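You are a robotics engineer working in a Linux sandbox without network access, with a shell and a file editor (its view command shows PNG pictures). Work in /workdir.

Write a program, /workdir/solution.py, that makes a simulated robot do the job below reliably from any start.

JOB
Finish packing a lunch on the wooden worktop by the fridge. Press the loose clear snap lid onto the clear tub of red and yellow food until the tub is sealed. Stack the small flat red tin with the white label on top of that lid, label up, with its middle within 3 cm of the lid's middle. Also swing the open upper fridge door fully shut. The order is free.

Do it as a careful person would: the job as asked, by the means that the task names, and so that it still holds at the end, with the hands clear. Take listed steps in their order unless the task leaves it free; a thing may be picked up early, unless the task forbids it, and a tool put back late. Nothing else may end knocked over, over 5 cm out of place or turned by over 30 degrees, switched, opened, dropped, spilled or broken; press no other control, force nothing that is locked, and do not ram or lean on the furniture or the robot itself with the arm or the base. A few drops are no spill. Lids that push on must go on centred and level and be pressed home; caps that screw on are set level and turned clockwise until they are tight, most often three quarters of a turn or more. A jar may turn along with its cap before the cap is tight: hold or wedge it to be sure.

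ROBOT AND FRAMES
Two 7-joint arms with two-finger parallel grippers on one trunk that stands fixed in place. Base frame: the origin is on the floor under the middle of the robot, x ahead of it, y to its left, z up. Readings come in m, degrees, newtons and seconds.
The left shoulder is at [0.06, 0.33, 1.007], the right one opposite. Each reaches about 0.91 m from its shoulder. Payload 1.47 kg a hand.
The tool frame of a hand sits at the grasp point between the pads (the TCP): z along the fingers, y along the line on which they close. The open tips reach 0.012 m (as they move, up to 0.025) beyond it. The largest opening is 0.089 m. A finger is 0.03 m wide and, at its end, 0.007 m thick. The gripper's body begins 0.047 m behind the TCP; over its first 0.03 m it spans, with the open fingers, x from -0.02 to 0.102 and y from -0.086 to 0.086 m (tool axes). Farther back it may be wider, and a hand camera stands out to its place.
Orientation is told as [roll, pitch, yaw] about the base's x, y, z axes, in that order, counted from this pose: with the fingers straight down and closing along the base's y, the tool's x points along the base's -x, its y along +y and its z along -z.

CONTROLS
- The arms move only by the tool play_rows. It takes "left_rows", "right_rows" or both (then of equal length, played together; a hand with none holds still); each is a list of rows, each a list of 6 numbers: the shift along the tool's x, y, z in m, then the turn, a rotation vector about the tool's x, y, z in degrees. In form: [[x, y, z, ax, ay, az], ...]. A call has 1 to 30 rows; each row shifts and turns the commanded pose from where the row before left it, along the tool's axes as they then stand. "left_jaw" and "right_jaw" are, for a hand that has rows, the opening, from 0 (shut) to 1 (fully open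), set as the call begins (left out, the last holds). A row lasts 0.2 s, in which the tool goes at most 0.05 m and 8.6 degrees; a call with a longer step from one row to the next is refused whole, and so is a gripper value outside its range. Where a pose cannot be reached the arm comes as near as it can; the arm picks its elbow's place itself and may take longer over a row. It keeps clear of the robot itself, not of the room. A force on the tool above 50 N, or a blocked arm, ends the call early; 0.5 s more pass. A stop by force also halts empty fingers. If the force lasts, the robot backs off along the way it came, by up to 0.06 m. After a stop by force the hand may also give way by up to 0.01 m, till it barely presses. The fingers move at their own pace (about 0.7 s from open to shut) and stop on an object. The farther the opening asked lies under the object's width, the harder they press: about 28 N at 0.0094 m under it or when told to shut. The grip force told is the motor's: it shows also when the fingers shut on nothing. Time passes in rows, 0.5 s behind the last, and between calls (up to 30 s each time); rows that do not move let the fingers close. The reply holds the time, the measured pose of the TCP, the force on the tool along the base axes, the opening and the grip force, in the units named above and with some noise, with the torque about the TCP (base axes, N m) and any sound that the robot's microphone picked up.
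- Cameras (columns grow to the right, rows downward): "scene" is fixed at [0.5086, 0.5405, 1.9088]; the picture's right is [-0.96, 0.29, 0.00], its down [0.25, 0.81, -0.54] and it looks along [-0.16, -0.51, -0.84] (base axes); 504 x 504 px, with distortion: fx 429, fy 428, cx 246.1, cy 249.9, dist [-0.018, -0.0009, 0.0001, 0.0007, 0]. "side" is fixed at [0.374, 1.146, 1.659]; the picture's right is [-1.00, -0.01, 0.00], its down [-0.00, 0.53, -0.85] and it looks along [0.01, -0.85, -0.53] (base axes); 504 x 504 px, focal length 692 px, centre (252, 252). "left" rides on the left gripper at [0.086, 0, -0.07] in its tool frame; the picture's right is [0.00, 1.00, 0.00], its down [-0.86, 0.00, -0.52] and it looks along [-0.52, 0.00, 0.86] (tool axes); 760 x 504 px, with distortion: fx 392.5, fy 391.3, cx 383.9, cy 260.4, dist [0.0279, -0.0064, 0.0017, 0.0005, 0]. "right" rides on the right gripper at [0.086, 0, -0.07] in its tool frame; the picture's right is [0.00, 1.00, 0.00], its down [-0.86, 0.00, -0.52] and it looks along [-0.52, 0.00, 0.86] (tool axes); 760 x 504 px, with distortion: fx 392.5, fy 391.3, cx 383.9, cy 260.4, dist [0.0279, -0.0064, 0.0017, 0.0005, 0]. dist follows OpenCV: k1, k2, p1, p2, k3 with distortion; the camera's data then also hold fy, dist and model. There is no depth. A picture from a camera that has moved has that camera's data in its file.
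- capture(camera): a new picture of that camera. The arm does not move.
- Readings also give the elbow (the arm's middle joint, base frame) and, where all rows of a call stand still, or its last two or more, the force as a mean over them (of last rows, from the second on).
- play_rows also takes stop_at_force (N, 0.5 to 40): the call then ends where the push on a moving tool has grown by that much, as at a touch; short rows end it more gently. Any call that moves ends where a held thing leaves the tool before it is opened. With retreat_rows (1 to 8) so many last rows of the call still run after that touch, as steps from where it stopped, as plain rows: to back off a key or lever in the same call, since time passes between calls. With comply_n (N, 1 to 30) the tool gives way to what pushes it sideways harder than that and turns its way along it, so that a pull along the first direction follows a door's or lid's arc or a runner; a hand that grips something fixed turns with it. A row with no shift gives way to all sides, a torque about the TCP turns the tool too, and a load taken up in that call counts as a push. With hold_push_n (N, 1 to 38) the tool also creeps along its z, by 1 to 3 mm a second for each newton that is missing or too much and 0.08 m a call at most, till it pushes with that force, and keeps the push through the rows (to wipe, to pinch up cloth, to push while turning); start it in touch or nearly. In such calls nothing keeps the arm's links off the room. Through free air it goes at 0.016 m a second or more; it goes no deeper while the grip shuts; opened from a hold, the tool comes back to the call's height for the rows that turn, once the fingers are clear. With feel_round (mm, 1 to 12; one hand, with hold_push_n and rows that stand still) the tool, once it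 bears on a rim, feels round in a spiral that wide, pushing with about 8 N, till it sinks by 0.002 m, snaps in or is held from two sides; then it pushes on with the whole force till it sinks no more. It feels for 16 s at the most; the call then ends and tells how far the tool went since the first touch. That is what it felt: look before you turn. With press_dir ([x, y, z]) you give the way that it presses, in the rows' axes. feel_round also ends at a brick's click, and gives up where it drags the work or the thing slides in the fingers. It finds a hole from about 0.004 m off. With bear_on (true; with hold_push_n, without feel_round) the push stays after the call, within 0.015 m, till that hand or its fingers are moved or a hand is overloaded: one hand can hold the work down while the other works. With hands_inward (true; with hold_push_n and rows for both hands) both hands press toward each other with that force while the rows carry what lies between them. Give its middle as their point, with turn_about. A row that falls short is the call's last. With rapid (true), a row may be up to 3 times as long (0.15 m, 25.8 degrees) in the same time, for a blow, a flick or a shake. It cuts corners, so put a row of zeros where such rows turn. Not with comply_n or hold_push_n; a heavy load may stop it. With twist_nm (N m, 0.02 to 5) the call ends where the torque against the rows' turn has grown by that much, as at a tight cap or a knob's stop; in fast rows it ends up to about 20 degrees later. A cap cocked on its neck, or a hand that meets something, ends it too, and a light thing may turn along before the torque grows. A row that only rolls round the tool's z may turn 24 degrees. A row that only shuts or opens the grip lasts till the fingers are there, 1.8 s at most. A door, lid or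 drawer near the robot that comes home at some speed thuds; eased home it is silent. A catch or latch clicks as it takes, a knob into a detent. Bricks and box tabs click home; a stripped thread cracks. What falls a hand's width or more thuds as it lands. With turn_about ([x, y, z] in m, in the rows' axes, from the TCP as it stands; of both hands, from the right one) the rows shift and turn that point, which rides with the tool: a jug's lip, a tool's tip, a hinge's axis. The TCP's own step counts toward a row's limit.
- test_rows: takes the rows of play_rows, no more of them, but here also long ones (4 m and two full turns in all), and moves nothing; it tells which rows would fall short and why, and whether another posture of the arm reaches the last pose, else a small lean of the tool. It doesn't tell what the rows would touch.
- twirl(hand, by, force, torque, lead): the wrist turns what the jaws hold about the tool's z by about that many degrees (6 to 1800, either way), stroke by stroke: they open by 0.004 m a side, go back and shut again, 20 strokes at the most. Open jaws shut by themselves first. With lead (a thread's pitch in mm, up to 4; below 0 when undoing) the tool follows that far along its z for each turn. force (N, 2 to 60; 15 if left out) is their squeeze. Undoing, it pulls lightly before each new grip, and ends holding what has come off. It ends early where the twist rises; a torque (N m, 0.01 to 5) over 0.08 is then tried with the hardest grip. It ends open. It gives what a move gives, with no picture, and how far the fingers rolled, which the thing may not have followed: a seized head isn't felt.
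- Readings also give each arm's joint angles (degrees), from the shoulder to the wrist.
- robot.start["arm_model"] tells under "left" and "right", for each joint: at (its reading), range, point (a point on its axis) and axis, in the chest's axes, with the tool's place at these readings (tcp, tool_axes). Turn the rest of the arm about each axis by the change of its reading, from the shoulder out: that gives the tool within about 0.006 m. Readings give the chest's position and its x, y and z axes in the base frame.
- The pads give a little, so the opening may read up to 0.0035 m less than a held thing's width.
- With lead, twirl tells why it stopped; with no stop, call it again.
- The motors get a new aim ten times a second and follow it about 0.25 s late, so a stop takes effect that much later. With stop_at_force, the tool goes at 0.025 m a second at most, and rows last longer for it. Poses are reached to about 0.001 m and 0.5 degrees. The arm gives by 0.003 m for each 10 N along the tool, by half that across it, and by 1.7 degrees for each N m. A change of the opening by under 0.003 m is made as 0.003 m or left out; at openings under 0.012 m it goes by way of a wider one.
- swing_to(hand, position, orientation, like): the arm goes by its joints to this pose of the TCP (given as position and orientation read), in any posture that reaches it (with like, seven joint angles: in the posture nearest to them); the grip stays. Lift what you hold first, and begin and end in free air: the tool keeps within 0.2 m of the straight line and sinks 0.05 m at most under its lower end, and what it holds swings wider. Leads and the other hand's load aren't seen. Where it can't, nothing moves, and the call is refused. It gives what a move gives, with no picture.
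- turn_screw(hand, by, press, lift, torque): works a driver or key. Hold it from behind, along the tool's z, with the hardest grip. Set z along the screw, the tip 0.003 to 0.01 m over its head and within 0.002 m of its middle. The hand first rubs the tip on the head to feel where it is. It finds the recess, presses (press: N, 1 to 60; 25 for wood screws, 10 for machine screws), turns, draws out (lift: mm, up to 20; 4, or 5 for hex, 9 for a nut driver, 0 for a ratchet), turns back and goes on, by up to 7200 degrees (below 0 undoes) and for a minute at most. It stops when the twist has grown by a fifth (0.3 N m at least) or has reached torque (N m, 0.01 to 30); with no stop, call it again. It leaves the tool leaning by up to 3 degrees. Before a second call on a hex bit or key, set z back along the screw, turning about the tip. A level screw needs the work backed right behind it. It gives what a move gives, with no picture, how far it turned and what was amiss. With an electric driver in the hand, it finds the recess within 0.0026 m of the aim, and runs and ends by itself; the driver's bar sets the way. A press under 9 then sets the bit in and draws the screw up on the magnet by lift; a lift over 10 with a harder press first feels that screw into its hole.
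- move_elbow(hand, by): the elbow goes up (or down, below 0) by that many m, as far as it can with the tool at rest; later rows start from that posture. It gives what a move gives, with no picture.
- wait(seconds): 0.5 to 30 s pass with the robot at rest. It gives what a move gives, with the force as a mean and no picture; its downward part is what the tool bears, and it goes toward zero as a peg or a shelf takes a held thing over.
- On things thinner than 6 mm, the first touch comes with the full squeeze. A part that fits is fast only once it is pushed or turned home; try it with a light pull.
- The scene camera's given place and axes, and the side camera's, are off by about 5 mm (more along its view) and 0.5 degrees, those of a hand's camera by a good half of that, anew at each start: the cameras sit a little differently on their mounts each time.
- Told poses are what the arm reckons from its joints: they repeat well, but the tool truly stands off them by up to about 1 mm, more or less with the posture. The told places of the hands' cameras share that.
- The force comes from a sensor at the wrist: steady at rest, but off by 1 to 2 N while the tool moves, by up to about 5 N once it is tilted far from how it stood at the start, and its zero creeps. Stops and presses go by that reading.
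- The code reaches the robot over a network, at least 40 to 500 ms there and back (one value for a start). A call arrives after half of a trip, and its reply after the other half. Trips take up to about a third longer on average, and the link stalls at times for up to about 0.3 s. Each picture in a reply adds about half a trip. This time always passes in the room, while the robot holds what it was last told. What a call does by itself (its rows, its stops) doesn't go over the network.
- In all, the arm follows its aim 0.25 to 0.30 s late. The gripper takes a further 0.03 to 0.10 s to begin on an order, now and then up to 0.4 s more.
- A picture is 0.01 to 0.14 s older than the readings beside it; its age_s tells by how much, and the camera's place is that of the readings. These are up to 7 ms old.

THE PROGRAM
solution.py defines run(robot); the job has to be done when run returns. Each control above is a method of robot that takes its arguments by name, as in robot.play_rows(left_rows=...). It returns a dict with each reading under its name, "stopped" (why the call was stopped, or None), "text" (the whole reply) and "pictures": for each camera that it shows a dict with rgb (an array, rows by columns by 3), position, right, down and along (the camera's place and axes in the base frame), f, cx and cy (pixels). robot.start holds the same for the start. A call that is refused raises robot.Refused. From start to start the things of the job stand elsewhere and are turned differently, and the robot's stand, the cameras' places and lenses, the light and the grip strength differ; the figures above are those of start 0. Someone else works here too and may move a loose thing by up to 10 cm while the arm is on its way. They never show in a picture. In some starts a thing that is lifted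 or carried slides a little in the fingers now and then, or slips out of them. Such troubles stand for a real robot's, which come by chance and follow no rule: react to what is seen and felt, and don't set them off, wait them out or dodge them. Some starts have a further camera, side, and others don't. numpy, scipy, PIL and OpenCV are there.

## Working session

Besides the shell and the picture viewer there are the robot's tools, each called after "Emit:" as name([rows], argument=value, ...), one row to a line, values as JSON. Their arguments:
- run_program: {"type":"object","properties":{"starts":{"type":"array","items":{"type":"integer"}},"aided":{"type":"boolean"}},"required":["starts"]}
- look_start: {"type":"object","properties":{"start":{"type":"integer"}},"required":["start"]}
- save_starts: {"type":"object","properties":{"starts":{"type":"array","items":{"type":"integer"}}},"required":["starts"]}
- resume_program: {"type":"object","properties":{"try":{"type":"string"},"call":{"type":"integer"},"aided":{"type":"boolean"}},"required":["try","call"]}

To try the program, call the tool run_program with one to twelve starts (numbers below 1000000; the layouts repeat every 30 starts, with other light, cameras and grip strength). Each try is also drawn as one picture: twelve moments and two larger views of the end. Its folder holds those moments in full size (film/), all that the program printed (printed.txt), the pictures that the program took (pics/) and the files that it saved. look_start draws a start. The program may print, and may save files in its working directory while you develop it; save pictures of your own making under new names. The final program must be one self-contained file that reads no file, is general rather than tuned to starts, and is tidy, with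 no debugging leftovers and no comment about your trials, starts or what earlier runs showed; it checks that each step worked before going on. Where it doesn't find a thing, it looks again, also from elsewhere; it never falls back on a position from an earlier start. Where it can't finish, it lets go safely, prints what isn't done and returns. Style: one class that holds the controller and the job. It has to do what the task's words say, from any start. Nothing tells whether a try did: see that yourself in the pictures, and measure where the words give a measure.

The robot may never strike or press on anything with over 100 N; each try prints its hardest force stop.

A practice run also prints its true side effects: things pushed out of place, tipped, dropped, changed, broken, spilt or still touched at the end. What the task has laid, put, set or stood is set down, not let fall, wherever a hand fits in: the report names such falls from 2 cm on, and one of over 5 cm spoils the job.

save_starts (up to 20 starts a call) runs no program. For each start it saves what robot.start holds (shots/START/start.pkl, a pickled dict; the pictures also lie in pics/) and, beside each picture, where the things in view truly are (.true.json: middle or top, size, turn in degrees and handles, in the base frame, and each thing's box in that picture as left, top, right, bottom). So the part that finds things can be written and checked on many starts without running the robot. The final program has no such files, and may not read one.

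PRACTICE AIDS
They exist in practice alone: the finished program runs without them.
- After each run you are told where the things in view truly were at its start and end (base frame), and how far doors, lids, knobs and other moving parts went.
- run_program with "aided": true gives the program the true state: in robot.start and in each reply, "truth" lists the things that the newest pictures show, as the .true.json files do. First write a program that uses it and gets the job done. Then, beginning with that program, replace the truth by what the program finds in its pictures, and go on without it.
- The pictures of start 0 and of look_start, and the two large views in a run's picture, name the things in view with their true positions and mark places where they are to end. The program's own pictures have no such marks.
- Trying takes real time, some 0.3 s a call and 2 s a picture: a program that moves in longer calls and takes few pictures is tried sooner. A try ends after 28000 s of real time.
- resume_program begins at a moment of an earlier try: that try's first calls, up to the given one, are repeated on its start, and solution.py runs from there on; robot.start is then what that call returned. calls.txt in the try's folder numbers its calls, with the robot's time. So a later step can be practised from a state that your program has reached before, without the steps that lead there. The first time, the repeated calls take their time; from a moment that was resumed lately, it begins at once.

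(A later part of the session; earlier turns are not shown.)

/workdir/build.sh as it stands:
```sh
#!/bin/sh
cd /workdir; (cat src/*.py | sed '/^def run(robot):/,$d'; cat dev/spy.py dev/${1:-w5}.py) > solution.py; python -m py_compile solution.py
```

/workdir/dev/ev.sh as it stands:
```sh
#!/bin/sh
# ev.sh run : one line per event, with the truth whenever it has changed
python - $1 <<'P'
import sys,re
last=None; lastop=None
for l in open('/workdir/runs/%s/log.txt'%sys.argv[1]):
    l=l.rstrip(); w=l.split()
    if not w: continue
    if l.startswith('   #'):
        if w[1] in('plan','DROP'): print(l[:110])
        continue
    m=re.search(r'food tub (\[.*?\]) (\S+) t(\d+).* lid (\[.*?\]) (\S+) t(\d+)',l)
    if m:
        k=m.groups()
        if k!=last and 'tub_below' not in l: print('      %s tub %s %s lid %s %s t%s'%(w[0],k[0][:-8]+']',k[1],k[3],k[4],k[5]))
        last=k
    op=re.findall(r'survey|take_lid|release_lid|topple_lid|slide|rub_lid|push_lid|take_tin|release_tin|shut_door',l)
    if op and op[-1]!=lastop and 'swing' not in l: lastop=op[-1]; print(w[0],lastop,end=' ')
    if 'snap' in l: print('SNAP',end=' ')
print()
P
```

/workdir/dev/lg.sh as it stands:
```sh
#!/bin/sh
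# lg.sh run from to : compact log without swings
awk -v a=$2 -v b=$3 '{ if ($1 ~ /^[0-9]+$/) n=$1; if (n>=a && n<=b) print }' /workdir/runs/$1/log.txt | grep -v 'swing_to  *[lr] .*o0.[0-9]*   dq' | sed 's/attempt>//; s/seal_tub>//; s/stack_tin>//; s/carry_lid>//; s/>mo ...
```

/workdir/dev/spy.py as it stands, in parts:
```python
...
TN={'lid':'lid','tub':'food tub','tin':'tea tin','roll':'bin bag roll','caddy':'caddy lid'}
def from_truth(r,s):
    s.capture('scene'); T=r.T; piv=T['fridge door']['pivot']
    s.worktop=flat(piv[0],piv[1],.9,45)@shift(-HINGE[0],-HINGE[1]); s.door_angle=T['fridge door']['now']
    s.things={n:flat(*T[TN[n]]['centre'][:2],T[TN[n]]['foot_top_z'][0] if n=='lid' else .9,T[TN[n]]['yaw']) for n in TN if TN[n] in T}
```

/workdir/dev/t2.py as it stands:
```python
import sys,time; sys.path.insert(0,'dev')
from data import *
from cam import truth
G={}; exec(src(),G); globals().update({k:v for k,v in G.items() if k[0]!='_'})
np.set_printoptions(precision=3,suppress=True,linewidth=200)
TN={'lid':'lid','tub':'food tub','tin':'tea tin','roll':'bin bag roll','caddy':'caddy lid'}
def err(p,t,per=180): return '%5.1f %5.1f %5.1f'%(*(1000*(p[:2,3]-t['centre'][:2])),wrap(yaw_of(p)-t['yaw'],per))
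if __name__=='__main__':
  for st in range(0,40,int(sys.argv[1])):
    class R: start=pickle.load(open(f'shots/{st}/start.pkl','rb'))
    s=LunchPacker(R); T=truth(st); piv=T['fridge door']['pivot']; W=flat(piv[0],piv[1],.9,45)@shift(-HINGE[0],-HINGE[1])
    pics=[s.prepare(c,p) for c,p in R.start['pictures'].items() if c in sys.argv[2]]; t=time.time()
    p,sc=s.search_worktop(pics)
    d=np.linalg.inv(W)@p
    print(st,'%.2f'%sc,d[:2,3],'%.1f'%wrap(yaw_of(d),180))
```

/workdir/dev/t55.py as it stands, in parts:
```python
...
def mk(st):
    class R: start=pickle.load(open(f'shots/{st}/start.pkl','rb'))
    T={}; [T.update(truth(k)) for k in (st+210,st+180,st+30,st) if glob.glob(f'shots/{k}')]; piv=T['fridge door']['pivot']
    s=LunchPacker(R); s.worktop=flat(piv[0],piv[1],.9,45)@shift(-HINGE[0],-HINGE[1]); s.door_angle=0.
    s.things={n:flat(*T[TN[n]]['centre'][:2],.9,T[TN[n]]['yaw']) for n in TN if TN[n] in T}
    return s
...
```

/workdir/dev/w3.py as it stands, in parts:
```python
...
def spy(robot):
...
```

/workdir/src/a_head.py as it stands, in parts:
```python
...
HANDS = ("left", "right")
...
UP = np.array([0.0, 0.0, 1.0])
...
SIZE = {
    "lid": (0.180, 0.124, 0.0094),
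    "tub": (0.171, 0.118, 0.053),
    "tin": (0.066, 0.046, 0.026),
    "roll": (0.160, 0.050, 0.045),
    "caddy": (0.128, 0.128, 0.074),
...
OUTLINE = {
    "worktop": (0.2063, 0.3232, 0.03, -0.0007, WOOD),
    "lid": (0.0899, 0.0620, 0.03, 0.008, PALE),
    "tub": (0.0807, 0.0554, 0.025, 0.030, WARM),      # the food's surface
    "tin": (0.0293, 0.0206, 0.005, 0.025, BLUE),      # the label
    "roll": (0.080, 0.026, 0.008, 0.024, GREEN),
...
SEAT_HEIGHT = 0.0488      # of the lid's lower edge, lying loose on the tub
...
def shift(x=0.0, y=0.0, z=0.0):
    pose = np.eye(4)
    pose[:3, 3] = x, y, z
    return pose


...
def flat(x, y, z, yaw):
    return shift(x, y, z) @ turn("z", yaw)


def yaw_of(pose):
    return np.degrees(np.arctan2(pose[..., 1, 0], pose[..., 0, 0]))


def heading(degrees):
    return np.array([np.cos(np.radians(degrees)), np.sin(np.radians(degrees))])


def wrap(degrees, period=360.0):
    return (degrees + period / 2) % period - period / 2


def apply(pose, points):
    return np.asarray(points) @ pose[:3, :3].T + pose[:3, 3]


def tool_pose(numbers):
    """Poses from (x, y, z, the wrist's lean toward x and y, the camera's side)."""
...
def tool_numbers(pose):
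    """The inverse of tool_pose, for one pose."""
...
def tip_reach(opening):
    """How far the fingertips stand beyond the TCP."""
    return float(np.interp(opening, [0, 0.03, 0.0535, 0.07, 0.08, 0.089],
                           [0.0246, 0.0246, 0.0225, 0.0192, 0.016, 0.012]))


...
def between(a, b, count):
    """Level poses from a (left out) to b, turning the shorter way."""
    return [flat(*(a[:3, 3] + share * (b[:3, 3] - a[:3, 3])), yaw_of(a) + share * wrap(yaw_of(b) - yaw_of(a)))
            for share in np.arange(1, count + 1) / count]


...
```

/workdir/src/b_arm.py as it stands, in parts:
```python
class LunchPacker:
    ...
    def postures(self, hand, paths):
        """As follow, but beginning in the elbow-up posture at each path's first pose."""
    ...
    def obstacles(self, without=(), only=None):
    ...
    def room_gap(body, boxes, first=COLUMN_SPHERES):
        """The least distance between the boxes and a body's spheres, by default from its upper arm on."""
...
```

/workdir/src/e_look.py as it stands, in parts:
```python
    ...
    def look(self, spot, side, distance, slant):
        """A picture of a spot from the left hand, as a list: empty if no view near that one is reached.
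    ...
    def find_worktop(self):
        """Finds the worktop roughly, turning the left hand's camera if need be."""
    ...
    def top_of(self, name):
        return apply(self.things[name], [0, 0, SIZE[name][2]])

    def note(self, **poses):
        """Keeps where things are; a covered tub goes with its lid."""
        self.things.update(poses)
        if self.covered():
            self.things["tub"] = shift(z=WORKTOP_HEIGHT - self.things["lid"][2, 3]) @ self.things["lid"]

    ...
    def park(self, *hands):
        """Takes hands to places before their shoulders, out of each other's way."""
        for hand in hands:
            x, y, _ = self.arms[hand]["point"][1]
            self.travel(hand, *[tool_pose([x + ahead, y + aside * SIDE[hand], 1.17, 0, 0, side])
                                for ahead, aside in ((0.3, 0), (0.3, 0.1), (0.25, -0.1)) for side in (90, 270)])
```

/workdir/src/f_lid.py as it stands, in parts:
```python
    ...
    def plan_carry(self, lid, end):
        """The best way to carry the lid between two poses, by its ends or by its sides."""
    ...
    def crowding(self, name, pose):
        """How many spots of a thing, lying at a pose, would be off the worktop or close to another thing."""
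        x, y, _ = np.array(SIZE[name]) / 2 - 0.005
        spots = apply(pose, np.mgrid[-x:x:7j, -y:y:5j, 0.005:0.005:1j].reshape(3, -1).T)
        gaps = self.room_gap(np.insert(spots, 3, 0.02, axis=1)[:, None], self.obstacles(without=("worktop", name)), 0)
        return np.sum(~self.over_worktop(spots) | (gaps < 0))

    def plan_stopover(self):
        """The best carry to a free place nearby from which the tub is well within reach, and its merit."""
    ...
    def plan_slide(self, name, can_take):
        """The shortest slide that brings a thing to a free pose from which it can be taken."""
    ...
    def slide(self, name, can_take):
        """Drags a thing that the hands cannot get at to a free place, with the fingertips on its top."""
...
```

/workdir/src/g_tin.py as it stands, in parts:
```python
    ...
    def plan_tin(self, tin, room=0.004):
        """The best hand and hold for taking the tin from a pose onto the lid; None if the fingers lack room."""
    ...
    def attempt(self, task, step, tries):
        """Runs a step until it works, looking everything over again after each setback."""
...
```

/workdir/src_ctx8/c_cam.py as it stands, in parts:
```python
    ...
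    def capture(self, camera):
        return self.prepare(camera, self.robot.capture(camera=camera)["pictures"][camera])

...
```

```bash
cd /workdir; grep -c ">slide" runs/060*/log.txt | tr '\n' ' '; echo; grep -n "SNAP\|snap" runs/059_start307/log.txt runs/059_start310/log.txt | cut -c1-120; dev/lg.sh 059_start307 216 224 150; dev/lg.sh 059_start310 243 251 150; tail -3 runs/059_start307/calls.txt | cut -c1-200; sed -n 220,224p runs/059_start307/calls.txt | cut -c1-120; cat dev/w12.py | head -30
```

```text
runs/060_start307/log.txt:15 runs/060_start310/log.txt:0 runs/060_start312/log.txt:0 runs/060_start313/log.txt:0 runs/060_start314/log.txt:0 runs/060_start315/log.txt:0 runs/060_start316/log.txt:0 runs/060_start317/log.txt:0 runs/060_start318/log.txt:0 runs/060_start319/log.txt:0 runs/060_start320/log.txt:0 runs/060_start321/log.txt:0 
runs/059_start307/log.txt:322:219 t413 attempt>seal_tub>press_lid>push_lid>move play_rows  l [0.4992, 0.1697, 0.9804] F[
runs/059_start310/log.txt:284:246 t532 attempt>seal_tub>press_lid>push_lid>move play_rows  l [0.5834, 0.2213, 0.9811] F[
216 t409 press_lid>push_lid  l [0.4998,0.1695,0.982] F[-2.1,1.0,8.5] o0.0000   
217 t410 press_lid>push_lid  l [0.4998,0.1694,0.9818] F[-3.4,1.7,14.5] o0.0000   
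218 t412 press_lid>push_lid  l [0.4995,0.1695,0.9817] F[-1.5,1.1,18.2] o0.0000   
219 t413 press_lid>push_lid  l [0.4992,0.1697,0.9804] F[-3.9,2.0,24.4] o0.0000  snap 
220 t415 press_lid>push_lid  l [0.4993,0.1696,0.981] F[0.8,-0.2,1.3] o0.0000   
221 t416 press_lid  l [0.4994,0.1698,1.0311] F[0.6,0.1,0.3] o0.0000   
223 measure>look left tub [0.498,0.166,0.927] -52.0 t0 tin [0.602,0.094,0.913] -101.0 t0 lid [0.498,0.166,0.952] 128.0 t0 [0.947,0.957]
243 t526 press_lid>push_lid  l [0.5843,0.2216,0.9824] F[-2.4,0.5,17.5] o0.0000   
244 t528 press_lid>push_lid  l [0.5843,0.2215,0.9823] F[-5.1,1.2,23.5] o0.0000   
245 t530 press_lid>push_lid  l [0.5839,0.2214,0.9815] F[-4.0,1.0,27.5] o0.0000   
246 t532 press_lid>push_lid  l [0.5834,0.2213,0.9811] F[-4.0,1.9,31.5] o0.0000  snap 
247 t534 press_lid>push_lid  l [0.5838,0.2215,0.9815] F[-0.8,-1.1,2.4] o0.0000   
248 t536 press_lid  l [0.5845,0.2222,1.0309] F[-0.1,0.4,0.0] o0.0000   
250 measure>look left tub [0.583,0.221,0.927] 119.0 t0 tin [0.653,0.112,0.913] -8.0 t0 lid [0.583,0.221,0.952] -61.0 t0 [0.947,0.957]
326 641.2 s capture
327 647.9 s swing_to
328 648.8 s swing_to
220 414.6 s play_rows
221 416.5 s play_rows
222 418.6 s swing_to
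223 418.8 s capture
224 421.2 s swing_to
def run(robot):
    r,s=spy(robot); rec=[]
    old=s.call
    def call(control,**a):
        if control!='swing_to': return old(control,**a)
        h=a['hand']; e=dict(hand=h,q0=s.joints(h),like=np.array(a['like']),other=s.joints(HANDS[h=='left']),worktop=s.worktop,door=s.door_angle,q1=None,stopped=None); rec.append(e)
        v=old(control,**a); e.update(q1=s.joints(h),stopped=v)
        return v
    s.call=call
    try: s.attempt('door',s.shut_door,1)
    finally: pickle.dump(dict(start=dict(robot.start),log=r.log,truth=r.T,rec=rec),open('data.pkl','wb'))
```

```bash
cd /workdir; grep -n "slide" runs/060_start307/log.txt | grep -v "survey" | sed 's/attempt>stack_tin>//' | cut -c1-220; grep -A3 "slide>stand_back>survey>look>capture" runs/060_start307/log.txt | head -1 | cut -c1-300; cat > dev/w16.py <<'P'
def run(robot):
    r,s=spy(robot); s.lid_handled=True
    piv=(0.0,0.0)
    s.find_worktop(); s.door_angle=0.
    try:
        s.attempt('stack the tin',s.stack_tin,3); s.park(*HANDS)
    finally: pickle.dump(dict(start=dict(robot.start),log=r.log,truth=r.T),open('data.pkl','wb'))
P
grep -n "arm_model" dev/*.py | head
```

```text
210:179 t311 pt>get_at_tin>slide>point_at>travel>take_route>swing swing_to  l [0.5825, 0.0756, 1.0315] F[0.1, 0.1, 0.2] o0.0000   dq 3
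211:180 t313 pt>get_at_tin>slide>point_at>travel>take_route>swing swing_to  l [0.59, 0.0853, 1.015] F[0.0, -0.1, -0.4] o0.0000   dq 1
212:181 t316 pt>get_at_tin>slide>point_at>travel>take_route>swing swing_to  l [0.5988, 0.0937, 1.001] F[0.2, -0.1, -0.1] o0.0000   dq 4
213:182 t319 pt>get_at_tin>slide>lower>move play_rows {'stop_at_force': 3} l [0.5991, 0.0931, 0.9497] F[0.1, 0.0, 0.2] o0.0000 stopped in row 16 (left hand): the force on the tool changed by as much as was asked; the com
214:183 t323 pt>get_at_tin>slide>move play_rows {'hold_push_n': 3} l [0.6188, 0.0937, 0.9499] F[-1.0, -0.4, 3.3] o0.0000   
215:184 t325 pt>get_at_tin>slide>stand_back>move play_rows  l [0.6186, 0.0938, 1.028] F[0.3, 0.0, -0.1] o0.0000   
187 attempt>stack_tin>pt>get_at_tin>slide>stand_back>survey>look>capture left food tub [0.528, 0.2, 0.927] -52.0 t0 [0.9, 0.953] tea tin [0.621, 0.095, 0.913] -101.0 t0 [0.9, 0.926] lid [0.528, 0.2, 0.952] -53.0 t0 [0.947, 0.957]
dev/kin.py:7:        m=start['arm_model'][h]; c=np.array(start['chest position']); A=np.array(start['chest axes']).T
```

```bash
cd /workdir; cat > dev/w17.py <<'P'
def run(robot):
    r,s=spy(robot); from_truth(r,s); rng=np.random.default_rng(int(1e4*abs(robot.start['left_position'][2])))
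    def true(n):
        s.capture('left'); t=r.T[TN[n]]; return flat(*t['centre'][:2],.9,t['yaw']),t['tilt']
    s.survey=lambda:None
    pa=s.point_at
    s.look(apply(s.worktop,[0,0,0]),180,.4,10); from_truth(r,s); s.door_angle=35.
    for name,lean in (('tin',0),('tin',8),('tin',16),('tin',24),('tin',24),('tin',16),('lid',0),('lid',16)):
        for _ in range(200):
            off=shift(*(0.05*heading(rng.uniform(0,360))))
            if not any(s.crowding(name,p) for p in between(s.things[name],off@s.things[name],4)): break
        s.plan_slide=lambda *a:off; s.point_at=lambda spot,sides,leans:pa(spot,sides,(lean,))
        a=s.things[name]
        try: s.slide(name,None)
        except Setback as e: print(name,lean,e); continue
        b,tl=true(name); s.things[name]=b
        print(name,lean,'asked',(1000*off[:2,3]).round(),'got',(1000*(b-a)[:2,3]).round(),'turn %.0f'%wrap(yaw_of(b)-yaw_of(a)),'tilt',tl)
P
./build.sh w17
```

```text
(no output)
```

Emit:
run_program(starts=[322,326,316], aided=true)

```text
start 322: the program ran to its end; ended at 113 s after 49 calls; force stops 0; side effects: none; picture: runs/061_start322/film.png
truly, at the start (base frame, m): fridge door middle [0.669, -0.622, 1.262], turned to 35.0 degrees (shut 0.0, open 112.0); food tub middle [0.519, 0.283, 0.927], turned 129.0 degrees; tea tin middle [0.604, 0.08, 0.913], turned 16.0 degrees; lid middle [0.332, 0.332, 0.905], turned 45.0 degrees
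truly, at the end (base frame, m): fridge door middle [0.669, -0.622, 1.262], turned to 35.0 degrees (shut 0.0, open 112.0); food tub middle [0.519, 0.283, 0.927], turned 129.0 degrees; tea tin middle [0.634, 0.048, 0.913], turned 16.0 degrees; lid middle [0.335, 0.386, 0.905], turned 44.0 degrees; bin bag roll middle [0.616, 0.374, 0.922], turned 135.0 degrees; utensil unit top drawer middle [0.505, 0.346, 0.767], slid to 0.0 (shut 0.0, open 0.384); caddy lid middle [0.743, 0.232, 0.968], turned 45.0 degrees
truly, parts that move: fridge door turns from 0 (shut) to 112 (open) degrees: 35 at the start, 35 to 35 on the way, 35 at the end; utensil unit top drawer slides from 0 (shut) to 384 (open) mm: 0 at the start, 0 to 0 on the way, 0 at the end; utensil unit middle drawer slides from 0 (shut) to 384 (open) mm: 0 at the start, 0 to 0 on the way, 0 at the end
tin 0 asked [-49.   8.] got [-49.   9.] turn 0 tilt 0
tin 8 asked [49. 12.] got [47. 12.] turn 0 tilt 0
tin 16 asked [-25. -44.] got [-25. -43.] turn 0 tilt 0
tin 24 asked [48. 15.] got [47. 15.] turn 0 tilt 0
tin 24 asked [50.  2.] got [49.  3.] turn 0 tilt 0
tin 16 asked [-40. -30.] got [-39. -28.] turn 0 tilt 0
lid 0 asked [-41.  29.] got [-33.  24.] turn 0 tilt 0
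lid 16 asked [38. 32.] got [36. 30.] turn -1 tilt 0

start 326: the program ran to its end; ended at 114 s after 47 calls; force stops 0; side effects: none; picture: runs/061_start326/film.png
truly, at the start (base frame, m): fridge door middle [0.669, -0.622, 1.262], turned to 35.0 degrees (shut 0.0, open 112.0); food tub middle [0.421, 0.189, 0.927], turned 44.0 degrees; tea tin middle [0.593, 0.095, 0.913], turned -113.0 degrees; lid middle [0.332, 0.332, 0.905], turned 45.0 degrees; caddy lid middle [0.734, 0.154, 0.968], turned 45.0 degrees; bin bag roll middle [0.607, 0.296, 0.922], turned 135.0 degrees; tea bag caddy middle [0.734, 0.154, 0.931], turned 45.0 degrees
truly, at the end (base frame, m): fridge door middle [0.669, -0.622, 1.262], turned to 35.0 degrees (shut 0.0, open 112.0); food tub middle [0.421, 0.189, 0.927], turned 44.0 degrees; tea tin middle [0.596, -0.017, 0.913], turned -114.0 degrees; lid middle [0.356, 0.388, 0.905], turned 45.0 degrees; bin bag roll middle [0.607, 0.296, 0.922], turned 135.0 degrees; caddy lid middle [0.734, 0.154, 0.968], turned 45.0 degrees
truly, parts that move: fridge door turns from 0 (shut) to 112 (open) degrees: 35 at the start, 35 to 35 on the way, 35 at the end; utensil unit middle drawer slides from 0 (shut) to 384 (open) mm: 0 at the start, 0 to 0 on the way, 0 at the end
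tin 0 asked [-28. -41.] got [-29. -42.] turn 0 tilt 0
tin 8 asked [43. 26.] got [41. 26.] turn 0 tilt 0
tin 16 asked [ 46. -20.] got [ 44. -20.] turn 0 tilt 0
tin 24 asked [-42. -27.] got [-40. -25.] turn 0 tilt 0
tin 24 asked [-47. -18.] got [-49. -18.] turn 0 tilt 0
tin 16 asked [ 38. -33.] got [ 36. -33.] turn -1 tilt 0
lid 0 asked [-23.  45.] got [-19.  39.] turn 0 tilt 0
lid 16 asked [46. 19.] got [43. 17.] turn 0 tilt 0

start 316: the program ran to its end; ended at 113 s after 48 calls; force stops 0; side effects: none; picture: runs/061_start316/film.png
truly, at the start (base frame, m): fridge door middle [0.669, -0.622, 1.262], turned to 35.0 degrees (shut 0.0, open 112.0); food tub middle [0.491, 0.269, 0.927], turned -145.0 degrees; tea tin middle [0.663, 0.156, 0.913], turned 157.0 degrees; lid middle [0.332, 0.332, 0.905], turned 45.0 degrees; caddy lid middle [0.726, 0.25, 0.968], turned 45.0 degrees
truly, at the end (base frame, m): fridge door middle [0.669, -0.622, 1.262], turned to 35.0 degrees (shut 0.0, open 112.0); food tub middle [0.491, 0.269, 0.927], turned -145.0 degrees; tea tin middle [0.521, 0.048, 0.913], turned 159.0 degrees; lid middle [0.324, 0.331, 0.905], turned 45.0 degrees; bin bag roll middle [0.598, 0.392, 0.922], turned 135.0 degrees; utensil unit top drawer middle [0.505, 0.346, 0.767], slid to 0.0 (shut 0.0, open 0.384); minute timer knob middle [0.493, 0.674, 0.889], turned to 0.0 degrees (shut 0.0, open 300.0); caddy lid middle [0.726, 0.25, 0.968], turned 45.0 degrees; tea bag caddy middle [0.726, 0.25, 0.931], turned 45.0 degrees
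truly, parts that move: fridge door turns from 0 (shut) to 112 (open) degrees: 35 at the start, 35 to 35 on the way, 35 at the end; utensil unit top drawer slides from 0 (shut) to 384 (open) mm: 0 at the start, 0 to 0 on the way, 0 at the end; minute timer knob turns from 0 (shut) to 300 (open) degrees: 0 at the start, 0 to 0 on the way, 0 at the end; utensil unit middle drawer slides from 0 (shut) to 384 (open) mm: 0 at the start, 0 to 0 on the way, 0 at the end
tin 0 asked [  2. -50.] got [ -1. -97.] turn 2 tilt 0
tin 8 asked [30. 40.] got [30. 39.] turn 0 tilt 0
tin 16 asked [-47. -16.] got [-48. -16.] turn 0 tilt 0
tin 24 asked [-36. -35.] got [-35. -35.] turn 0 tilt 0
tin 24 asked [-47. -18.] got [-45. -17.] turn 0 tilt 0
tin 16 asked [-46.  19.] got [-43.  18.] turn 0 tilt 0
lid 0 asked [26. 43.] got [23. 36.] turn 0 tilt 0
lid 16 asked [-33. -38.] got [-31. -37.] turn 0 tilt 0
```

```bash
cd /workdir; dev/lg.sh 061_start316 1 12 200 | head -12; cat > dev/t57.py <<'P'
# Monte Carlo: recombined layouts with random turns
from t55 import *
rng=np.random.default_rng(int(sys.argv[1])); N=int(sys.argv[2])
def clear(s,name,pose):
    x,y,_=np.array(SIZE[name])/2; r=OUTLINE[name][2]
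    sp=apply(pose,np.mgrid[-x+r:x-r:9j,-y+r:y-r:9j,.005:.005:1j].reshape(3,-1).T)
    inside=(np.abs(apply(np.linalg.inv(s.worktop),sp)[:,:2])<np.array(OUTLINE['worktop'][:2])-r).all()
    return s.room_gap(np.insert(sp,3,r,axis=1),s.obstacles(without=('worktop',name)),0) if inside else -1
full=[0,3,4,5,7,8,9,15,16,18,19,20,22,23,24,25,26,27,28]
L=[]
for st in range(30):
    s=mk(st); L.append({n:np.linalg.inv(s.worktop)@p for n,p in s.things.items()})
for n in ('lid','tub','tin','roll','caddy'):
    a=np.array([l[n][:2,3] for l in L if n in l]); print(n,a.min(0),a.max(0))
for k in range(N):
    st=int(rng.integers(30)); s=mk(st); o=L[rng.choice(full)]
    s.things={n:s.worktop@o[n] for n in ('lid','roll','caddy')}
    for n in ('tub','tin'):
        while True:
            p=s.worktop@flat(*(L[rng.integers(30)][n][:2,3]+rng.normal(0,.02,2)),0,rng.uniform(0,360))
            if clear(s,n,p)>.01: break
        s.things[n]=p
    p=s.things['tub']; lid0=s.things['lid']; t=time.time()
    out='%2d tub %s %.0f tin %s %.0f'%(st,p[:2,3],yaw_of(p),s.things['tin'][:2,3],yaw_of(s.things['tin']))
    plan,m=s.plan_carry(lid0,p@shift(z=SEAT_HEIGHT)); out+=' lid %5.1f'%(m*1000)
    if m<0:
        plan,m2=s.plan_stopover(); out+=' stop %5.1f'%(m2*1000)
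        if max(m,m2)==-np.inf: out+=' LIDFAIL'
    s.note(lid=p@shift(z=SEAT_HEIGHT))
    poses=[tool_pose([*(s.top_of('lid')+(tip_reach(0)+h)*UP),0,0,yaw_of(p)+a]) for a in (0,90,180,270) for h in (.05,0)]
    if not s.postures('left',np.array(poses).reshape(4,2,4,4))[1].any(): out+=' PRESSFAIL'
    q=s.plan_tin(s.things['tin'])
    if q: out+=' tin '+q['hand']
    else:
        try: out+=' SLIDE %s'%s.plan_slide('tin',lambda tin:s.plan_tin(tin,room=.012))[:2,3]
        except Setback as e: out+=' TINFAIL'
    print(out,'%.0fs'%(time.time()-t),flush=True)
P
(timeout 540 python dev/t57.py 1 200 > /tmp/mc_a.txt 2>&1 &) ; timeout 540 python dev/t57.py 2 200 > /tmp/mc_b.txt 2>&1; sleep 5; head -5 /tmp/mc_a.txt; wc -l /tmp/mc_[ab].txt; grep -c SLIDE /tmp/mc_[ab].txt; grep -c stop /tmp/mc_[ab].txt; grep -h "FAIL\|Error\|right" /tmp/mc_[ab].txt | head -30
```

```text
1 from_truth scene tub [0.491,0.269,0.927] -145.0 t0 tin [0.663,0.156,0.913] 157.0 t0 lid [0.332,0.332,0.905] 45.0 t0
2 t2 look>set_jaw  l [0.376,0.1116,1.2049] F[0.1,0.1,0.1] o0.0000   
5 look left tub [0.491,0.269,0.927] -145.0 t0 tin [0.663,0.156,0.913] 157.0 t0 lid [0.332,0.332,0.905] 45.0 t0
6 from_truth scene tub [0.491,0.269,0.927] -145.0 t0 tin [0.663,0.156,0.913] 157.0 t0 lid [0.332,0.332,0.905] 45.0 t0
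8 t13 slide>lower {'stop_at_force': 3} l [0.6624,0.1559,0.9419] F[-0.3,-0.4,0.2] o0.0000   
9 t16 slide>stand_back  l [0.6629,0.1559,1.0211] F[-0.2,-0.5,-0.4] o0.0000   
10 true left tub [0.491,0.269,0.927] -145.0 t0 tin [0.662,0.059,0.913] 159.0 t0 lid [0.332,0.332,0.905] 45.0 t0
12 t21 slide>lower {'stop_at_force': 3} l [0.6589,0.0602,0.9501] F[-0.4,-0.2,0.8] o0.0000 STOP 16 (left hand)
lid [-0.108  0.154] [-0.106  0.154]
tub [-0.146 -0.127] [-0.01   0.014]
tin [-0.178 -0.301] [ 0.038 -0.012]
roll [ 0.058 -0.067] [0.148 0.019]
caddy [ 0.048 -0.257] [ 0.138 -0.17 ]
  196 /tmp/mc_a.txt
  205 /tmp/mc_b.txt
  401 total
/tmp/mc_a.txt:7
/tmp/mc_b.txt:8
/tmp/mc_a.txt:24
/tmp/mc_b.txt:17
27 tub [0.462 0.152] 122 tin [0.663 0.009] 70 lid  13.3 tin right 1s
23 tub [0.479 0.134] 169 tin [ 0.619 -0.048] 58 lid   9.3 tin right 1s
 1 tub [0.548 0.133] 23 tin [0.67  0.065] 85 lid  14.4 tin right 1s
23 tub [0.482 0.151] -19 tin [0.642 0.006] 82 lid  10.5 tin right 1s
 8 tub [0.477 0.175] 132 tin [ 0.692 -0.001] -45 lid  13.1 tin right 1s
 8 tub [0.624 0.117] -20 tin [0.564 0.029] 175 lid  -inf stop  -inf LIDFAIL tin left 23s
```

```bash
cd /workdir; cat > dev/w18.py <<'P'
def run(robot):
    r,s=spy(robot); t0=time.time()
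    old=s.get_at_tin; po=s.postures
    def pt():
        def only(hand,paths):
            P,a=po(hand,paths); return P,a&(hand=='right')
        s.postures=only; q=s.plan_tin(s.things['tin']); s.postures=po
        q=q or old(); print('tin by',q['hand']); r.note('   # tin plan',q['hand'],q['width'],tool_numbers(q['hold'])[3:].round()); return q
    s.get_at_tin=pt
    try: s.run()
    finally:
        r.note('END real %.0f s'%(time.time()-t0))
        pickle.dump(dict(start=dict(robot.start),log=r.log,truth=r.T),open('data.pkl','wb'))
P
./build.sh w18
```

```text
(no output)
```

Emit:
run_program(starts=[323,324,325,327,328,329,330,331,332,333,334,338], aided=true)

```text
start 323: the program ran to its end; ended at 271 s after 129 calls; force stops 0; side effects: none; picture: runs/062_start323/film.png
truly, at the start (base frame, m): fridge door middle [0.669, -0.693, 1.262], turned to 35.0 degrees (shut 0.0, open 112.0); food tub middle [0.491, 0.152, 0.927], turned -9.0 degrees; tea tin middle [0.579, -0.053, 0.913], turned -51.0 degrees; lid middle [0.332, 0.262, 0.905], turned 45.0 degrees
truly, at the end (base frame, m): fridge door middle [0.755, -0.542, 1.262], turned to 0.0 degrees (shut 0.0, open 112.0); food tub middle [0.492, 0.151, 0.927], turned -8.0 degrees; tea tin middle [0.493, 0.152, 0.97], turned -52.0 degrees; lid middle [0.492, 0.151, 0.952], turned -8.0 degrees; bin bag roll middle [0.627, 0.245, 0.922], turned 135.0 degrees; minute timer knob middle [0.493, 0.603, 0.889], turned to 0.0 degrees (shut 0.0, open 300.0); utensil unit top drawer middle [0.505, 0.275, 0.767], slid to 0.0 (shut 0.0, open 0.384)
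truly, parts that move: fridge door turns from 0 (shut) to 112 (open) degrees: 35 at the start, -0 to 35 on the way, 0 at the end; utensil unit top drawer slides from 0 (shut) to 384 (open) mm: 0 at the start, 0 to 0 on the way, 0 at the end; kettle lid turns from 0 (shut) to 82 (open) degrees: -0 at the start, -0 to -0 on the way, -0 at the end; minute timer knob turns from 0 (shut) to 300 (open) degrees: 0 at the start, 0 to 0 on the way, 0 at the end; contact grill dial turns from 0 (shut) to 160 (open) degrees: 0 at the start, 0 to 0 on the way, 0 at the end; warming drawer knob turns from 0 (shut) to 80 (open) degrees: -0 at the start, -0 to -0 on the way, -0 at the end; utensil unit middle drawer slides from 0 (shut) to 384 (open) mm: 0 at the start, 0 to 0 on the way, 0 at the end
tin by right

start 324: the program ran to its end; ended at 316 s after 174 calls; force stops 0; side effects: none; picture: runs/062_start324/film.png
truly, at the start (base frame, m): fridge door middle [0.669, -0.622, 1.262], turned to 35.0 degrees (shut 0.0, open 112.0); food tub middle [0.47, 0.225, 0.927], turned 80.0 degrees; tea tin middle [0.617, 0.114, 0.913], turned 81.0 degrees; lid middle [0.332, 0.332, 0.905], turned 45.0 degrees
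truly, at the end (base frame, m): fridge door middle [0.755, -0.471, 1.262], turned to 0.0 degrees (shut 0.0, open 112.0); food tub middle [0.472, 0.221, 0.927], turned 80.0 degrees; tea tin middle [0.471, 0.22, 0.97], turned 81.0 degrees; lid middle [0.472, 0.221, 0.952], turned 80.0 degrees; bin bag roll middle [0.606, 0.384, 0.922], turned 135.0 degrees; utensil unit top drawer middle [0.505, 0.346, 0.767], slid to 0.0 (shut 0.0, open 0.384); caddy lid middle [0.733, 0.242, 0.968], turned 45.0 degrees
truly, parts that move: fridge door turns from 0 (shut) to 112 (open) degrees: 35 at the start, -0 to 35 on the way, 0 at the end; utensil unit top drawer slides from 0 (shut) to 384 (open) mm: 0 at the start, 0 to 0 on the way, 0 at the end; tea cupboard door turns from 0 (shut) to 88 (open) degrees: 0 at the start, 0 to 0 on the way, 0 at the end; minute timer knob turns from 0 (shut) to 300 (open) degrees: 0 at the start, 0 to 0 on the way, 0 at the end; warming drawer knob turns from 0 (shut) to 80 (open) degrees: -0 at the start, -0 to -0 on the way, -0 at the end; utensil unit middle drawer slides from 0 (shut) to 384 (open) mm: 0 at the start, 0 to 0 on the way, 0 at the end
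tin by right
Setback (stack the tin): the tub is no longer where it was
tin by right

start 325: the program ran to its end; ended at 340 s after 193 calls; force stops 0; side effects: none; picture: runs/062_start325/film.png
truly, at the start (base frame, m): fridge door middle [0.669, -0.622, 1.262], turned to 35.0 degrees (shut 0.0, open 112.0); food tub middle [0.484, 0.223, 0.927], turned 45.0 degrees; tea tin middle [0.522, 0.076, 0.913], turned -52.0 degrees; lid middle [0.332, 0.332, 0.905], turned 45.0 degrees
truly, at the end (base frame, m): fridge door middle [0.755, -0.471, 1.262], turned to -0.0 degrees (shut 0.0, open 112.0); food tub middle [0.485, 0.276, 0.927], turned 45.0 degrees; tea tin middle [0.485, 0.278, 0.97], turned -112.0 degrees; lid middle [0.485, 0.276, 0.952], turned 45.0 degrees; bin bag roll middle [0.626, 0.364, 0.922], turned 135.0 degrees
truly, parts that move: fridge door turns from 0 (shut) to 112 (open) degrees: 35 at the start, -0 to 35 on the way, -0 at the end; warming drawer knob turns from 0 (shut) to 80 (open) degrees: -0 at the start, -0 to -0 on the way, -0 at the end; minute timer knob turns from 0 (shut) to 300 (open) degrees: 0 at the start, 0 to 0 on the way, 0 at the end
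tin by right

start 327: the program ran to its end; ended at 391 s after 230 calls; force stops 0; side effects: none; picture: runs/062_start327/film.png
truly, at the start (base frame, m): fridge door middle [0.669, -0.693, 1.262], turned to 35.0 degrees (shut 0.0, open 112.0); food tub middle [0.494, 0.119, 0.927], turned -104.0 degrees; tea tin middle [0.622, 0.019, 0.913], turned -127.0 degrees; lid middle [0.332, 0.262, 0.905], turned 45.0 degrees
truly, at the end (base frame, m): fridge door middle [0.755, -0.542, 1.262], turned to 0.0 degrees (shut 0.0, open 112.0); food tub middle [0.541, 0.153, 0.927], turned -104.0 degrees; tea tin middle [0.544, 0.153, 0.97], turned -117.0 degrees; lid middle [0.541, 0.153, 0.952], turned 77.0 degrees; bin bag roll middle [0.625, 0.242, 0.922], turned 135.0 degrees
truly, parts that move: fridge door turns from 0 (shut) to 112 (open) degrees: 35 at the start, -0 to 35 on the way, 0 at the end
tin by right
Setback (stack the tin): the tin slipped out
tin by right

start 328: the program ran to its end; ended at 307 s after 165 calls; force stops 0; side effects: none; picture: runs/062_start328/film.png
truly, at the start (base frame, m): fridge door middle [0.669, -0.622, 1.262], turned to 35.0 degrees (shut 0.0, open 112.0); food tub middle [0.506, 0.237, 0.927], turned -107.0 degrees; tea tin middle [0.656, 0.071, 0.913], turned -148.0 degrees; lid middle [0.332, 0.332, 0.905], turned 45.0 degrees
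truly, at the end (base frame, m): fridge door middle [0.755, -0.471, 1.262], turned to 0.0 degrees (shut 0.0, open 112.0); food tub middle [0.505, 0.236, 0.927], turned -110.0 degrees; tea tin middle [0.506, 0.235, 0.97], turned -147.0 degrees; lid middle [0.505, 0.236, 0.952], turned 71.0 degrees; bin bag roll middle [0.613, 0.378, 0.922], turned 135.0 degrees; caddy lid middle [0.74, 0.236, 0.968], turned 45.0 degrees
truly, parts that move: fridge door turns from 0 (shut) to 112 (open) degrees: 35 at the start, -0 to 35 on the way, 0 at the end; warming drawer knob turns from 0 (shut) to 80 (open) degrees: 0 at the start, 0 to 0 on the way, 0 at the end; contact grill lid turns from 0 (shut) to 98 (open) degrees: -0 at the start, -0 to -0 on the way, -0 at the end
tin by right
Setback (stack the tin): the tin was not caught
tin by right

start 329: the program ran to its end; ended at 226 s after 132 calls; force stops 0; side effects: none; picture: runs/062_start329/film.png
truly, at the start (base frame, m): fridge door middle [0.669, -0.622, 1.262], turned to 35.0 degrees (shut 0.0, open 112.0); food tub middle [0.472, 0.187, 0.927], turned 165.0 degrees; tea tin middle [0.601, 0.014, 0.913], turned 178.0 degrees; lid middle [0.332, 0.332, 0.905], turned 45.0 degrees
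truly, at the end (base frame, m): fridge door middle [0.755, -0.471, 1.262], turned to -0.0 degrees (shut 0.0, open 112.0); food tub middle [0.473, 0.186, 0.927], turned 165.0 degrees; tea tin middle [0.472, 0.185, 0.97], turned 177.0 degrees; lid middle [0.473, 0.186, 0.952], turned -15.0 degrees; bin bag roll middle [0.672, 0.361, 0.922], turned 135.0 degrees; utensil unit top drawer middle [0.505, 0.346, 0.767], slid to 0.0 (shut 0.0, open 0.384)
truly, parts that move: fridge door turns from 0 (shut) to 112 (open) degrees: 35 at the start, -0 to 35 on the way, -0 at the end; utensil unit top drawer slides from 0 (shut) to 384 (open) mm: 0 at the start, 0 to 0 on the way, 0 at the end; kettle lid turns from 0 (shut) to 82 (open) degrees: -0 at the start, -0 to -0 on the way, -0 at the end; utensil unit middle drawer slides from 0 (shut) to 384 (open) mm: 0 at the start, 0 to 0 on the way, 0 at the end
tin by right

start 330: the program ran to its end; ended at 217 s after 132 calls; force stops 0; side effects: none; picture: runs/062_start330/film.png
truly, at the start (base frame, m): fridge door middle [0.669, -0.622, 1.262], turned to 35.0 degrees (shut 0.0, open 112.0); food tub middle [0.486, 0.165, 0.927], turned -132.0 degrees; tea tin middle [0.55, 0.073, 0.913], turned 70.0 degrees; lid middle [0.332, 0.332, 0.905], turned 45.0 degrees; bin bag roll middle [0.605, 0.293, 0.922], turned 135.0 degrees; caddy lid middle [0.732, 0.152, 0.968], turned 45.0 degrees
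truly, at the end (base frame, m): fridge door middle [0.755, -0.471, 1.262], turned to 0.0 degrees (shut 0.0, open 112.0); food tub middle [0.483, 0.165, 0.927], turned -131.0 degrees; tea tin middle [0.483, 0.165, 0.97], turned 70.0 degrees; lid middle [0.483, 0.165, 0.952], turned 48.0 degrees; bin bag roll middle [0.605, 0.293, 0.922], turned 135.0 degrees; utensil unit top drawer middle [0.505, 0.346, 0.767], slid to 0.0 (shut 0.0, open 0.384)
truly, parts that move: fridge door turns from 0 (shut) to 112 (open) degrees: 35 at the start, -0 to 35 on the way, 0 at the end; utensil unit top drawer slides from 0 (shut) to 384 (open) mm: 0 at the start, 0 to 0 on the way, 0 at the end; warming drawer knob turns from 0 (shut) to 80 (open) degrees: -0 at the start, -0 to -0 on the way, -0 at the end; utensil unit middle drawer slides from 0 (shut) to 384 (open) mm: 0 at the start, 0 to 0 on the way, 0 at the end
tin by right

start 331: the program ran to its end; ended at 235 s after 142 calls; force stops 0; side effects: none; picture: runs/062_start331/film.png
truly, at the start (base frame, m): fridge door middle [0.704, -0.657, 1.262], turned to 35.0 degrees (shut 0.0, open 112.0); food tub middle [0.498, 0.137, 0.927], turned 105.0 degrees; tea tin middle [0.697, 0.056, 0.913], turned 13.0 degrees; lid middle [0.368, 0.297, 0.905], turned 45.0 degrees
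truly, at the end (base frame, m): fridge door middle [0.791, -0.506, 1.262], turned to -0.0 degrees (shut 0.0, open 112.0); food tub middle [0.51, 0.134, 0.927], turned 104.0 degrees; tea tin middle [0.51, 0.135, 0.97], turned 13.0 degrees; lid middle [0.51, 0.134, 0.952], turned 103.0 degrees; bin bag roll middle [0.661, 0.329, 0.922], turned 135.0 degrees
truly, parts that move: fridge door turns from 0 (shut) to 112 (open) degrees: 35 at the start, -0 to 35 on the way, -0 at the end
tin by right

start 332: the program ran to its end; ended at 284 s after 164 calls; force stops 0; side effects: none; picture: runs/062_start332/film.png
truly, at the start (base frame, m): fridge door middle [0.669, -0.622, 1.262], turned to 35.0 degrees (shut 0.0, open 112.0); food tub middle [0.5, 0.21, 0.927], turned 167.0 degrees; tea tin middle [0.567, 0.015, 0.913], turned -165.0 degrees; lid middle [0.332, 0.332, 0.905], turned 45.0 degrees
truly, at the end (base frame, m): fridge door middle [0.755, -0.471, 1.262], turned to 0.0 degrees (shut 0.0, open 112.0); food tub middle [0.501, 0.207, 0.927], turned 167.0 degrees; tea tin middle [0.502, 0.208, 0.97], turned -162.0 degrees; lid middle [0.501, 0.207, 0.952], turned -14.0 degrees; bin bag roll middle [0.672, 0.361, 0.922], turned 135.0 degrees
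truly, parts that move: fridge door turns from 0 (shut) to 112 (open) degrees: 35 at the start, -0 to 35 on the way, 0 at the end
tin by right
Setback (stack the tin): the tin slipped out
tin by right

start 333: the program ran to its end; ended at 667 s after 371 calls; force stops 0; side effects: none; picture: runs/062_start333/film.png
truly, at the start (base frame, m): fridge door middle [0.634, -0.587, 1.262], turned to 35.0 degrees (shut 0.0, open 112.0); food tub middle [0.473, 0.319, 0.927], turned -136.0 degrees; tea tin middle [0.588, 0.229, 0.913], turned 178.0 degrees; lid middle [0.297, 0.368, 0.905], turned 45.0 degrees; caddy lid middle [0.697, 0.279, 0.968], turned 45.0 degrees; bin bag roll middle [0.569, 0.421, 0.922], turned 135.0 degrees; tea bag caddy middle [0.697, 0.279, 0.931], turned 45.0 degrees
truly, at the end (base frame, m): fridge door middle [0.72, -0.436, 1.262], turned to 0.0 degrees (shut 0.0, open 112.0); food tub middle [0.414, 0.377, 0.927], turned -129.0 degrees; tea tin middle [0.413, 0.378, 0.97], turned 179.0 degrees; lid middle [0.414, 0.377, 0.952], turned 51.0 degrees; bin bag roll middle [0.569, 0.421, 0.922], turned 135.0 degrees; caddy lid middle [0.697, 0.279, 0.968], turned 45.0 degrees; tea bag caddy middle [0.697, 0.279, 0.931], turned 45.0 degrees
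truly, parts that move: fridge door turns from 0 (shut) to 112 (open) degrees: 35 at the start, -0 to 35 on the way, 0 at the end; warming drawer knob turns from 0 (shut) to 80 (open) degrees: -0 at the start, -0 to -0 on the way, -0 at the end; contact grill lid turns from 0 (shut) to 98 (open) degrees: -0 at the start, -0 to -0 on the way, -0 at the end; minute timer knob turns from 0 (shut) to 300 (open) degrees: 0 at the start, 0 to 0 on the way, 0 at the end; grill knob turns from 0 (shut) to 160 (open) degrees: 0 at the start, 0 to 0 on the way, 0 at the end; contact grill dial turns from 0 (shut) to 160 (open) degrees: 0 at the start, 0 to 0 on the way, 0 at the end
Setback (seal the tub): the lid or the tub could not be measured
tin by right

start 334: the program ran to its end; ended at 326 s after 174 calls; force stops 0; side effects: none; picture: runs/062_start334/film.png
truly, at the start (base frame, m): fridge door middle [0.634, -0.587, 1.262], turned to 35.0 degrees (shut 0.0, open 112.0); food tub middle [0.46, 0.239, 0.927], turned 124.0 degrees; tea tin middle [0.607, 0.129, 0.913], turned -45.0 degrees; lid middle [0.297, 0.368, 0.905], turned 45.0 degrees; caddy lid middle [0.713, 0.203, 0.968], turned 45.0 degrees
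truly, at the end (base frame, m): fridge door middle [0.72, -0.436, 1.262], turned to -0.0 degrees (shut 0.0, open 112.0); food tub middle [0.464, 0.237, 0.927], turned 124.0 degrees; tea tin middle [0.463, 0.24, 0.97], turned -47.0 degrees; lid middle [0.464, 0.237, 0.952], turned -57.0 degrees; bin bag roll middle [0.586, 0.345, 0.922], turned 135.0 degrees; utensil unit top drawer middle [0.469, 0.381, 0.767], slid to 0.0 (shut 0.0, open 0.384); caddy lid middle [0.713, 0.203, 0.968], turned 45.0 degrees
truly, parts that move: fridge door turns from 0 (shut) to 112 (open) degrees: 35 at the start, -0 to 35 on the way, -0 at the end; utensil unit top drawer slides from 0 (shut) to 384 (open) mm: 0 at the start, 0 to 0 on the way, 0 at the end; utensil unit middle drawer slides from 0 (shut) to 384 (open) mm: 0 at the start, 0 to 0 on the way, 0 at the end; minute timer knob turns from 0 (shut) to 300 (open) degrees: 0 at the start, 0 to 0 on the way, 0 at the end
tin by right

start 338: the program ran to its end; ended at 318 s after 185 calls; force stops 0; side effects: none; picture: runs/062_start338/film.png
truly, at the start (base frame, m): fridge door middle [0.704, -0.657, 1.262], turned to 35.0 degrees (shut 0.0, open 112.0); food tub middle [0.537, 0.201, 0.927], turned 107.0 degrees; tea tin middle [0.617, -0.053, 0.913], turned -7.0 degrees; lid middle [0.368, 0.297, 0.905], turned 45.0 degrees; bin bag roll middle [0.654, 0.271, 0.922], turned 135.0 degrees; caddy lid middle [0.781, 0.13, 0.968], turned 45.0 degrees; tea bag caddy middle [0.781, 0.13, 0.931], turned 45.0 degrees
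truly, at the end (base frame, m): fridge door middle [0.791, -0.506, 1.262], turned to 0.0 degrees (shut 0.0, open 112.0); food tub middle [0.526, 0.125, 0.927], turned 106.0 degrees; tea tin middle [0.526, 0.125, 0.97], turned -8.0 degrees; lid middle [0.526, 0.125, 0.952], turned 105.0 degrees; bin bag roll middle [0.654, 0.271, 0.922], turned 135.0 degrees
truly, parts that move: fridge door turns from 0 (shut) to 112 (open) degrees: 35 at the start, -0 to 35 on the way, 0 at the end; kettle lid turns from 0 (shut) to 82 (open) degrees: -0 at the start, -0 to -0 on the way, -0 at the end
tin by right
```

```bash
cd /workdir; for s in 333 331; do dev/ev.sh 062_start$s | cut -c1-220; done; grep -n "carry_tin" -A1 runs/062_start324/log.txt | sed 's/attempt>stack_tin>//' | grep "capture\|#" | cut -c1-220
```

```text
      1 tub [0.473, 0.319] -136.0 lid [0.297, 0.368, 0.905] 45.0 t0
3 survey 13 shut_door    # plan half 0.09 psi 45>45 [0.4721 0.3196 0.9488] [ -0.  -0. 180.] [ -3. -10.  90.]
49 take_lid       63 tub [0.413, 0.377] -131.0 lid [0.472, 0.318, 0.964] 44.0 t1
76 release_lid       89 tub [0.413, 0.38] -129.0 lid [0.295, 0.373, 0.936] 51.0 t25
124 survey 151 topple_lid       156 tub [0.413, 0.38] -130.0 lid [0.275, 0.405, 0.905] 47.0 t0
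156 survey    # plan half 0.09 psi 47>49 [0.2784 0.4571 0.9   ] [ -0.  -0. 180.] [ -3. -35.  90.]
203 take_lid 215 release_lid       224 tub [0.413, 0.379] -129.0 lid [0.279, 0.457, 0.905] 49.0 t0
   # plan half 0.09 psi 49>46 [0.3163 0.4947 0.9   ] [ -0.  -0. 180.] [-11. -35.  90.]
244 take_lid 256 release_lid       265 tub [0.413, 0.379] -129.0 lid [0.317, 0.493, 0.905] 46.0 t0
   # plan half 0.09 psi 47>51 [0.4126 0.3799 0.9488] [ -0.  -0. 180.] [-19. -22.  90.]
285 take_lid       298 tub [0.413, 0.379] -129.0 lid [0.413, 0.378, 0.964] 51.0 t1
302 release_lid       311 tub [0.413, 0.378] -129.0 lid [0.413, 0.378, 0.953] 51.0 t0
321 rub_lid 322 push_lid SNAP       329 tub [0.414, 0.377] -129.0 lid [0.414, 0.377, 0.952] 51.0 t0
339 take_tin 352 release_tin 
      1 tub [0.498, 0.137] 105.0 lid [0.368, 0.297, 0.905] 45.0 t0
3 survey 13 shut_door    # plan half 0.09 psi 44>104 [0.4965 0.1378 0.9488] [-0. -0.  0.] [-3. -0. 90.]
44 take_lid       60 tub [0.498, 0.137] 105.0 lid [0.497, 0.137, 0.963] 104.0 t1
64 release_lid       71 tub [0.498, 0.137] 105.0 lid [0.494, 0.135, 0.955] 107.0 t3
81 rub_lid 85 push_lid SNAP       90 tub [0.51, 0.134] 104.0 lid [0.51, 0.134, 0.952] 103.0 t0
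113 take_tin 126 release_tin 
141:115 carry_tin>glance>capture scene food tub [0.472, 0.221, 0.927] 80.0 t0 [0.9, 0.953] tea tin [0.473, 0.22, 0.997] 81.0 t0 [0.984, 1.01] lid [0.472, 0.221, 0.952] 80.0 t0 [0.947, 0.957]
142:116 carry_tin>glance>capture right food tub [0.472, 0.221, 0.927] 80.0 t0 [0.9, 0.953] tea tin [0.473, 0.22, 0.998] 81.0 t0 [0.985, 1.011] lid [0.472, 0.221, 0.952] 80.0 t0 [0.947, 0.957]
143-   # search lid [0.4512 0.2365 0.9488] 79.7 score 0.15
223:155 carry_tin>glance>capture scene food tub [0.472, 0.221, 0.927] 80.0 t0 [0.9, 0.953] tea tin [0.471, 0.22, 0.997] 81.0 t0 [0.983, 1.01] lid [0.472, 0.221, 0.952] 80.0 t0 [0.947, 0.957]
224:156 carry_tin>glance>capture right food tub [0.472, 0.221, 0.927] 80.0 t0 [0.9, 0.953] tea tin [0.471, 0.22, 0.997] 81.0 t0 [0.983, 1.01] lid [0.472, 0.221, 0.952] 80.0 t0 [0.947, 0.957]
225-   # search lid [0.4692 0.2186 0.9488] 77.6 score 0.34
```

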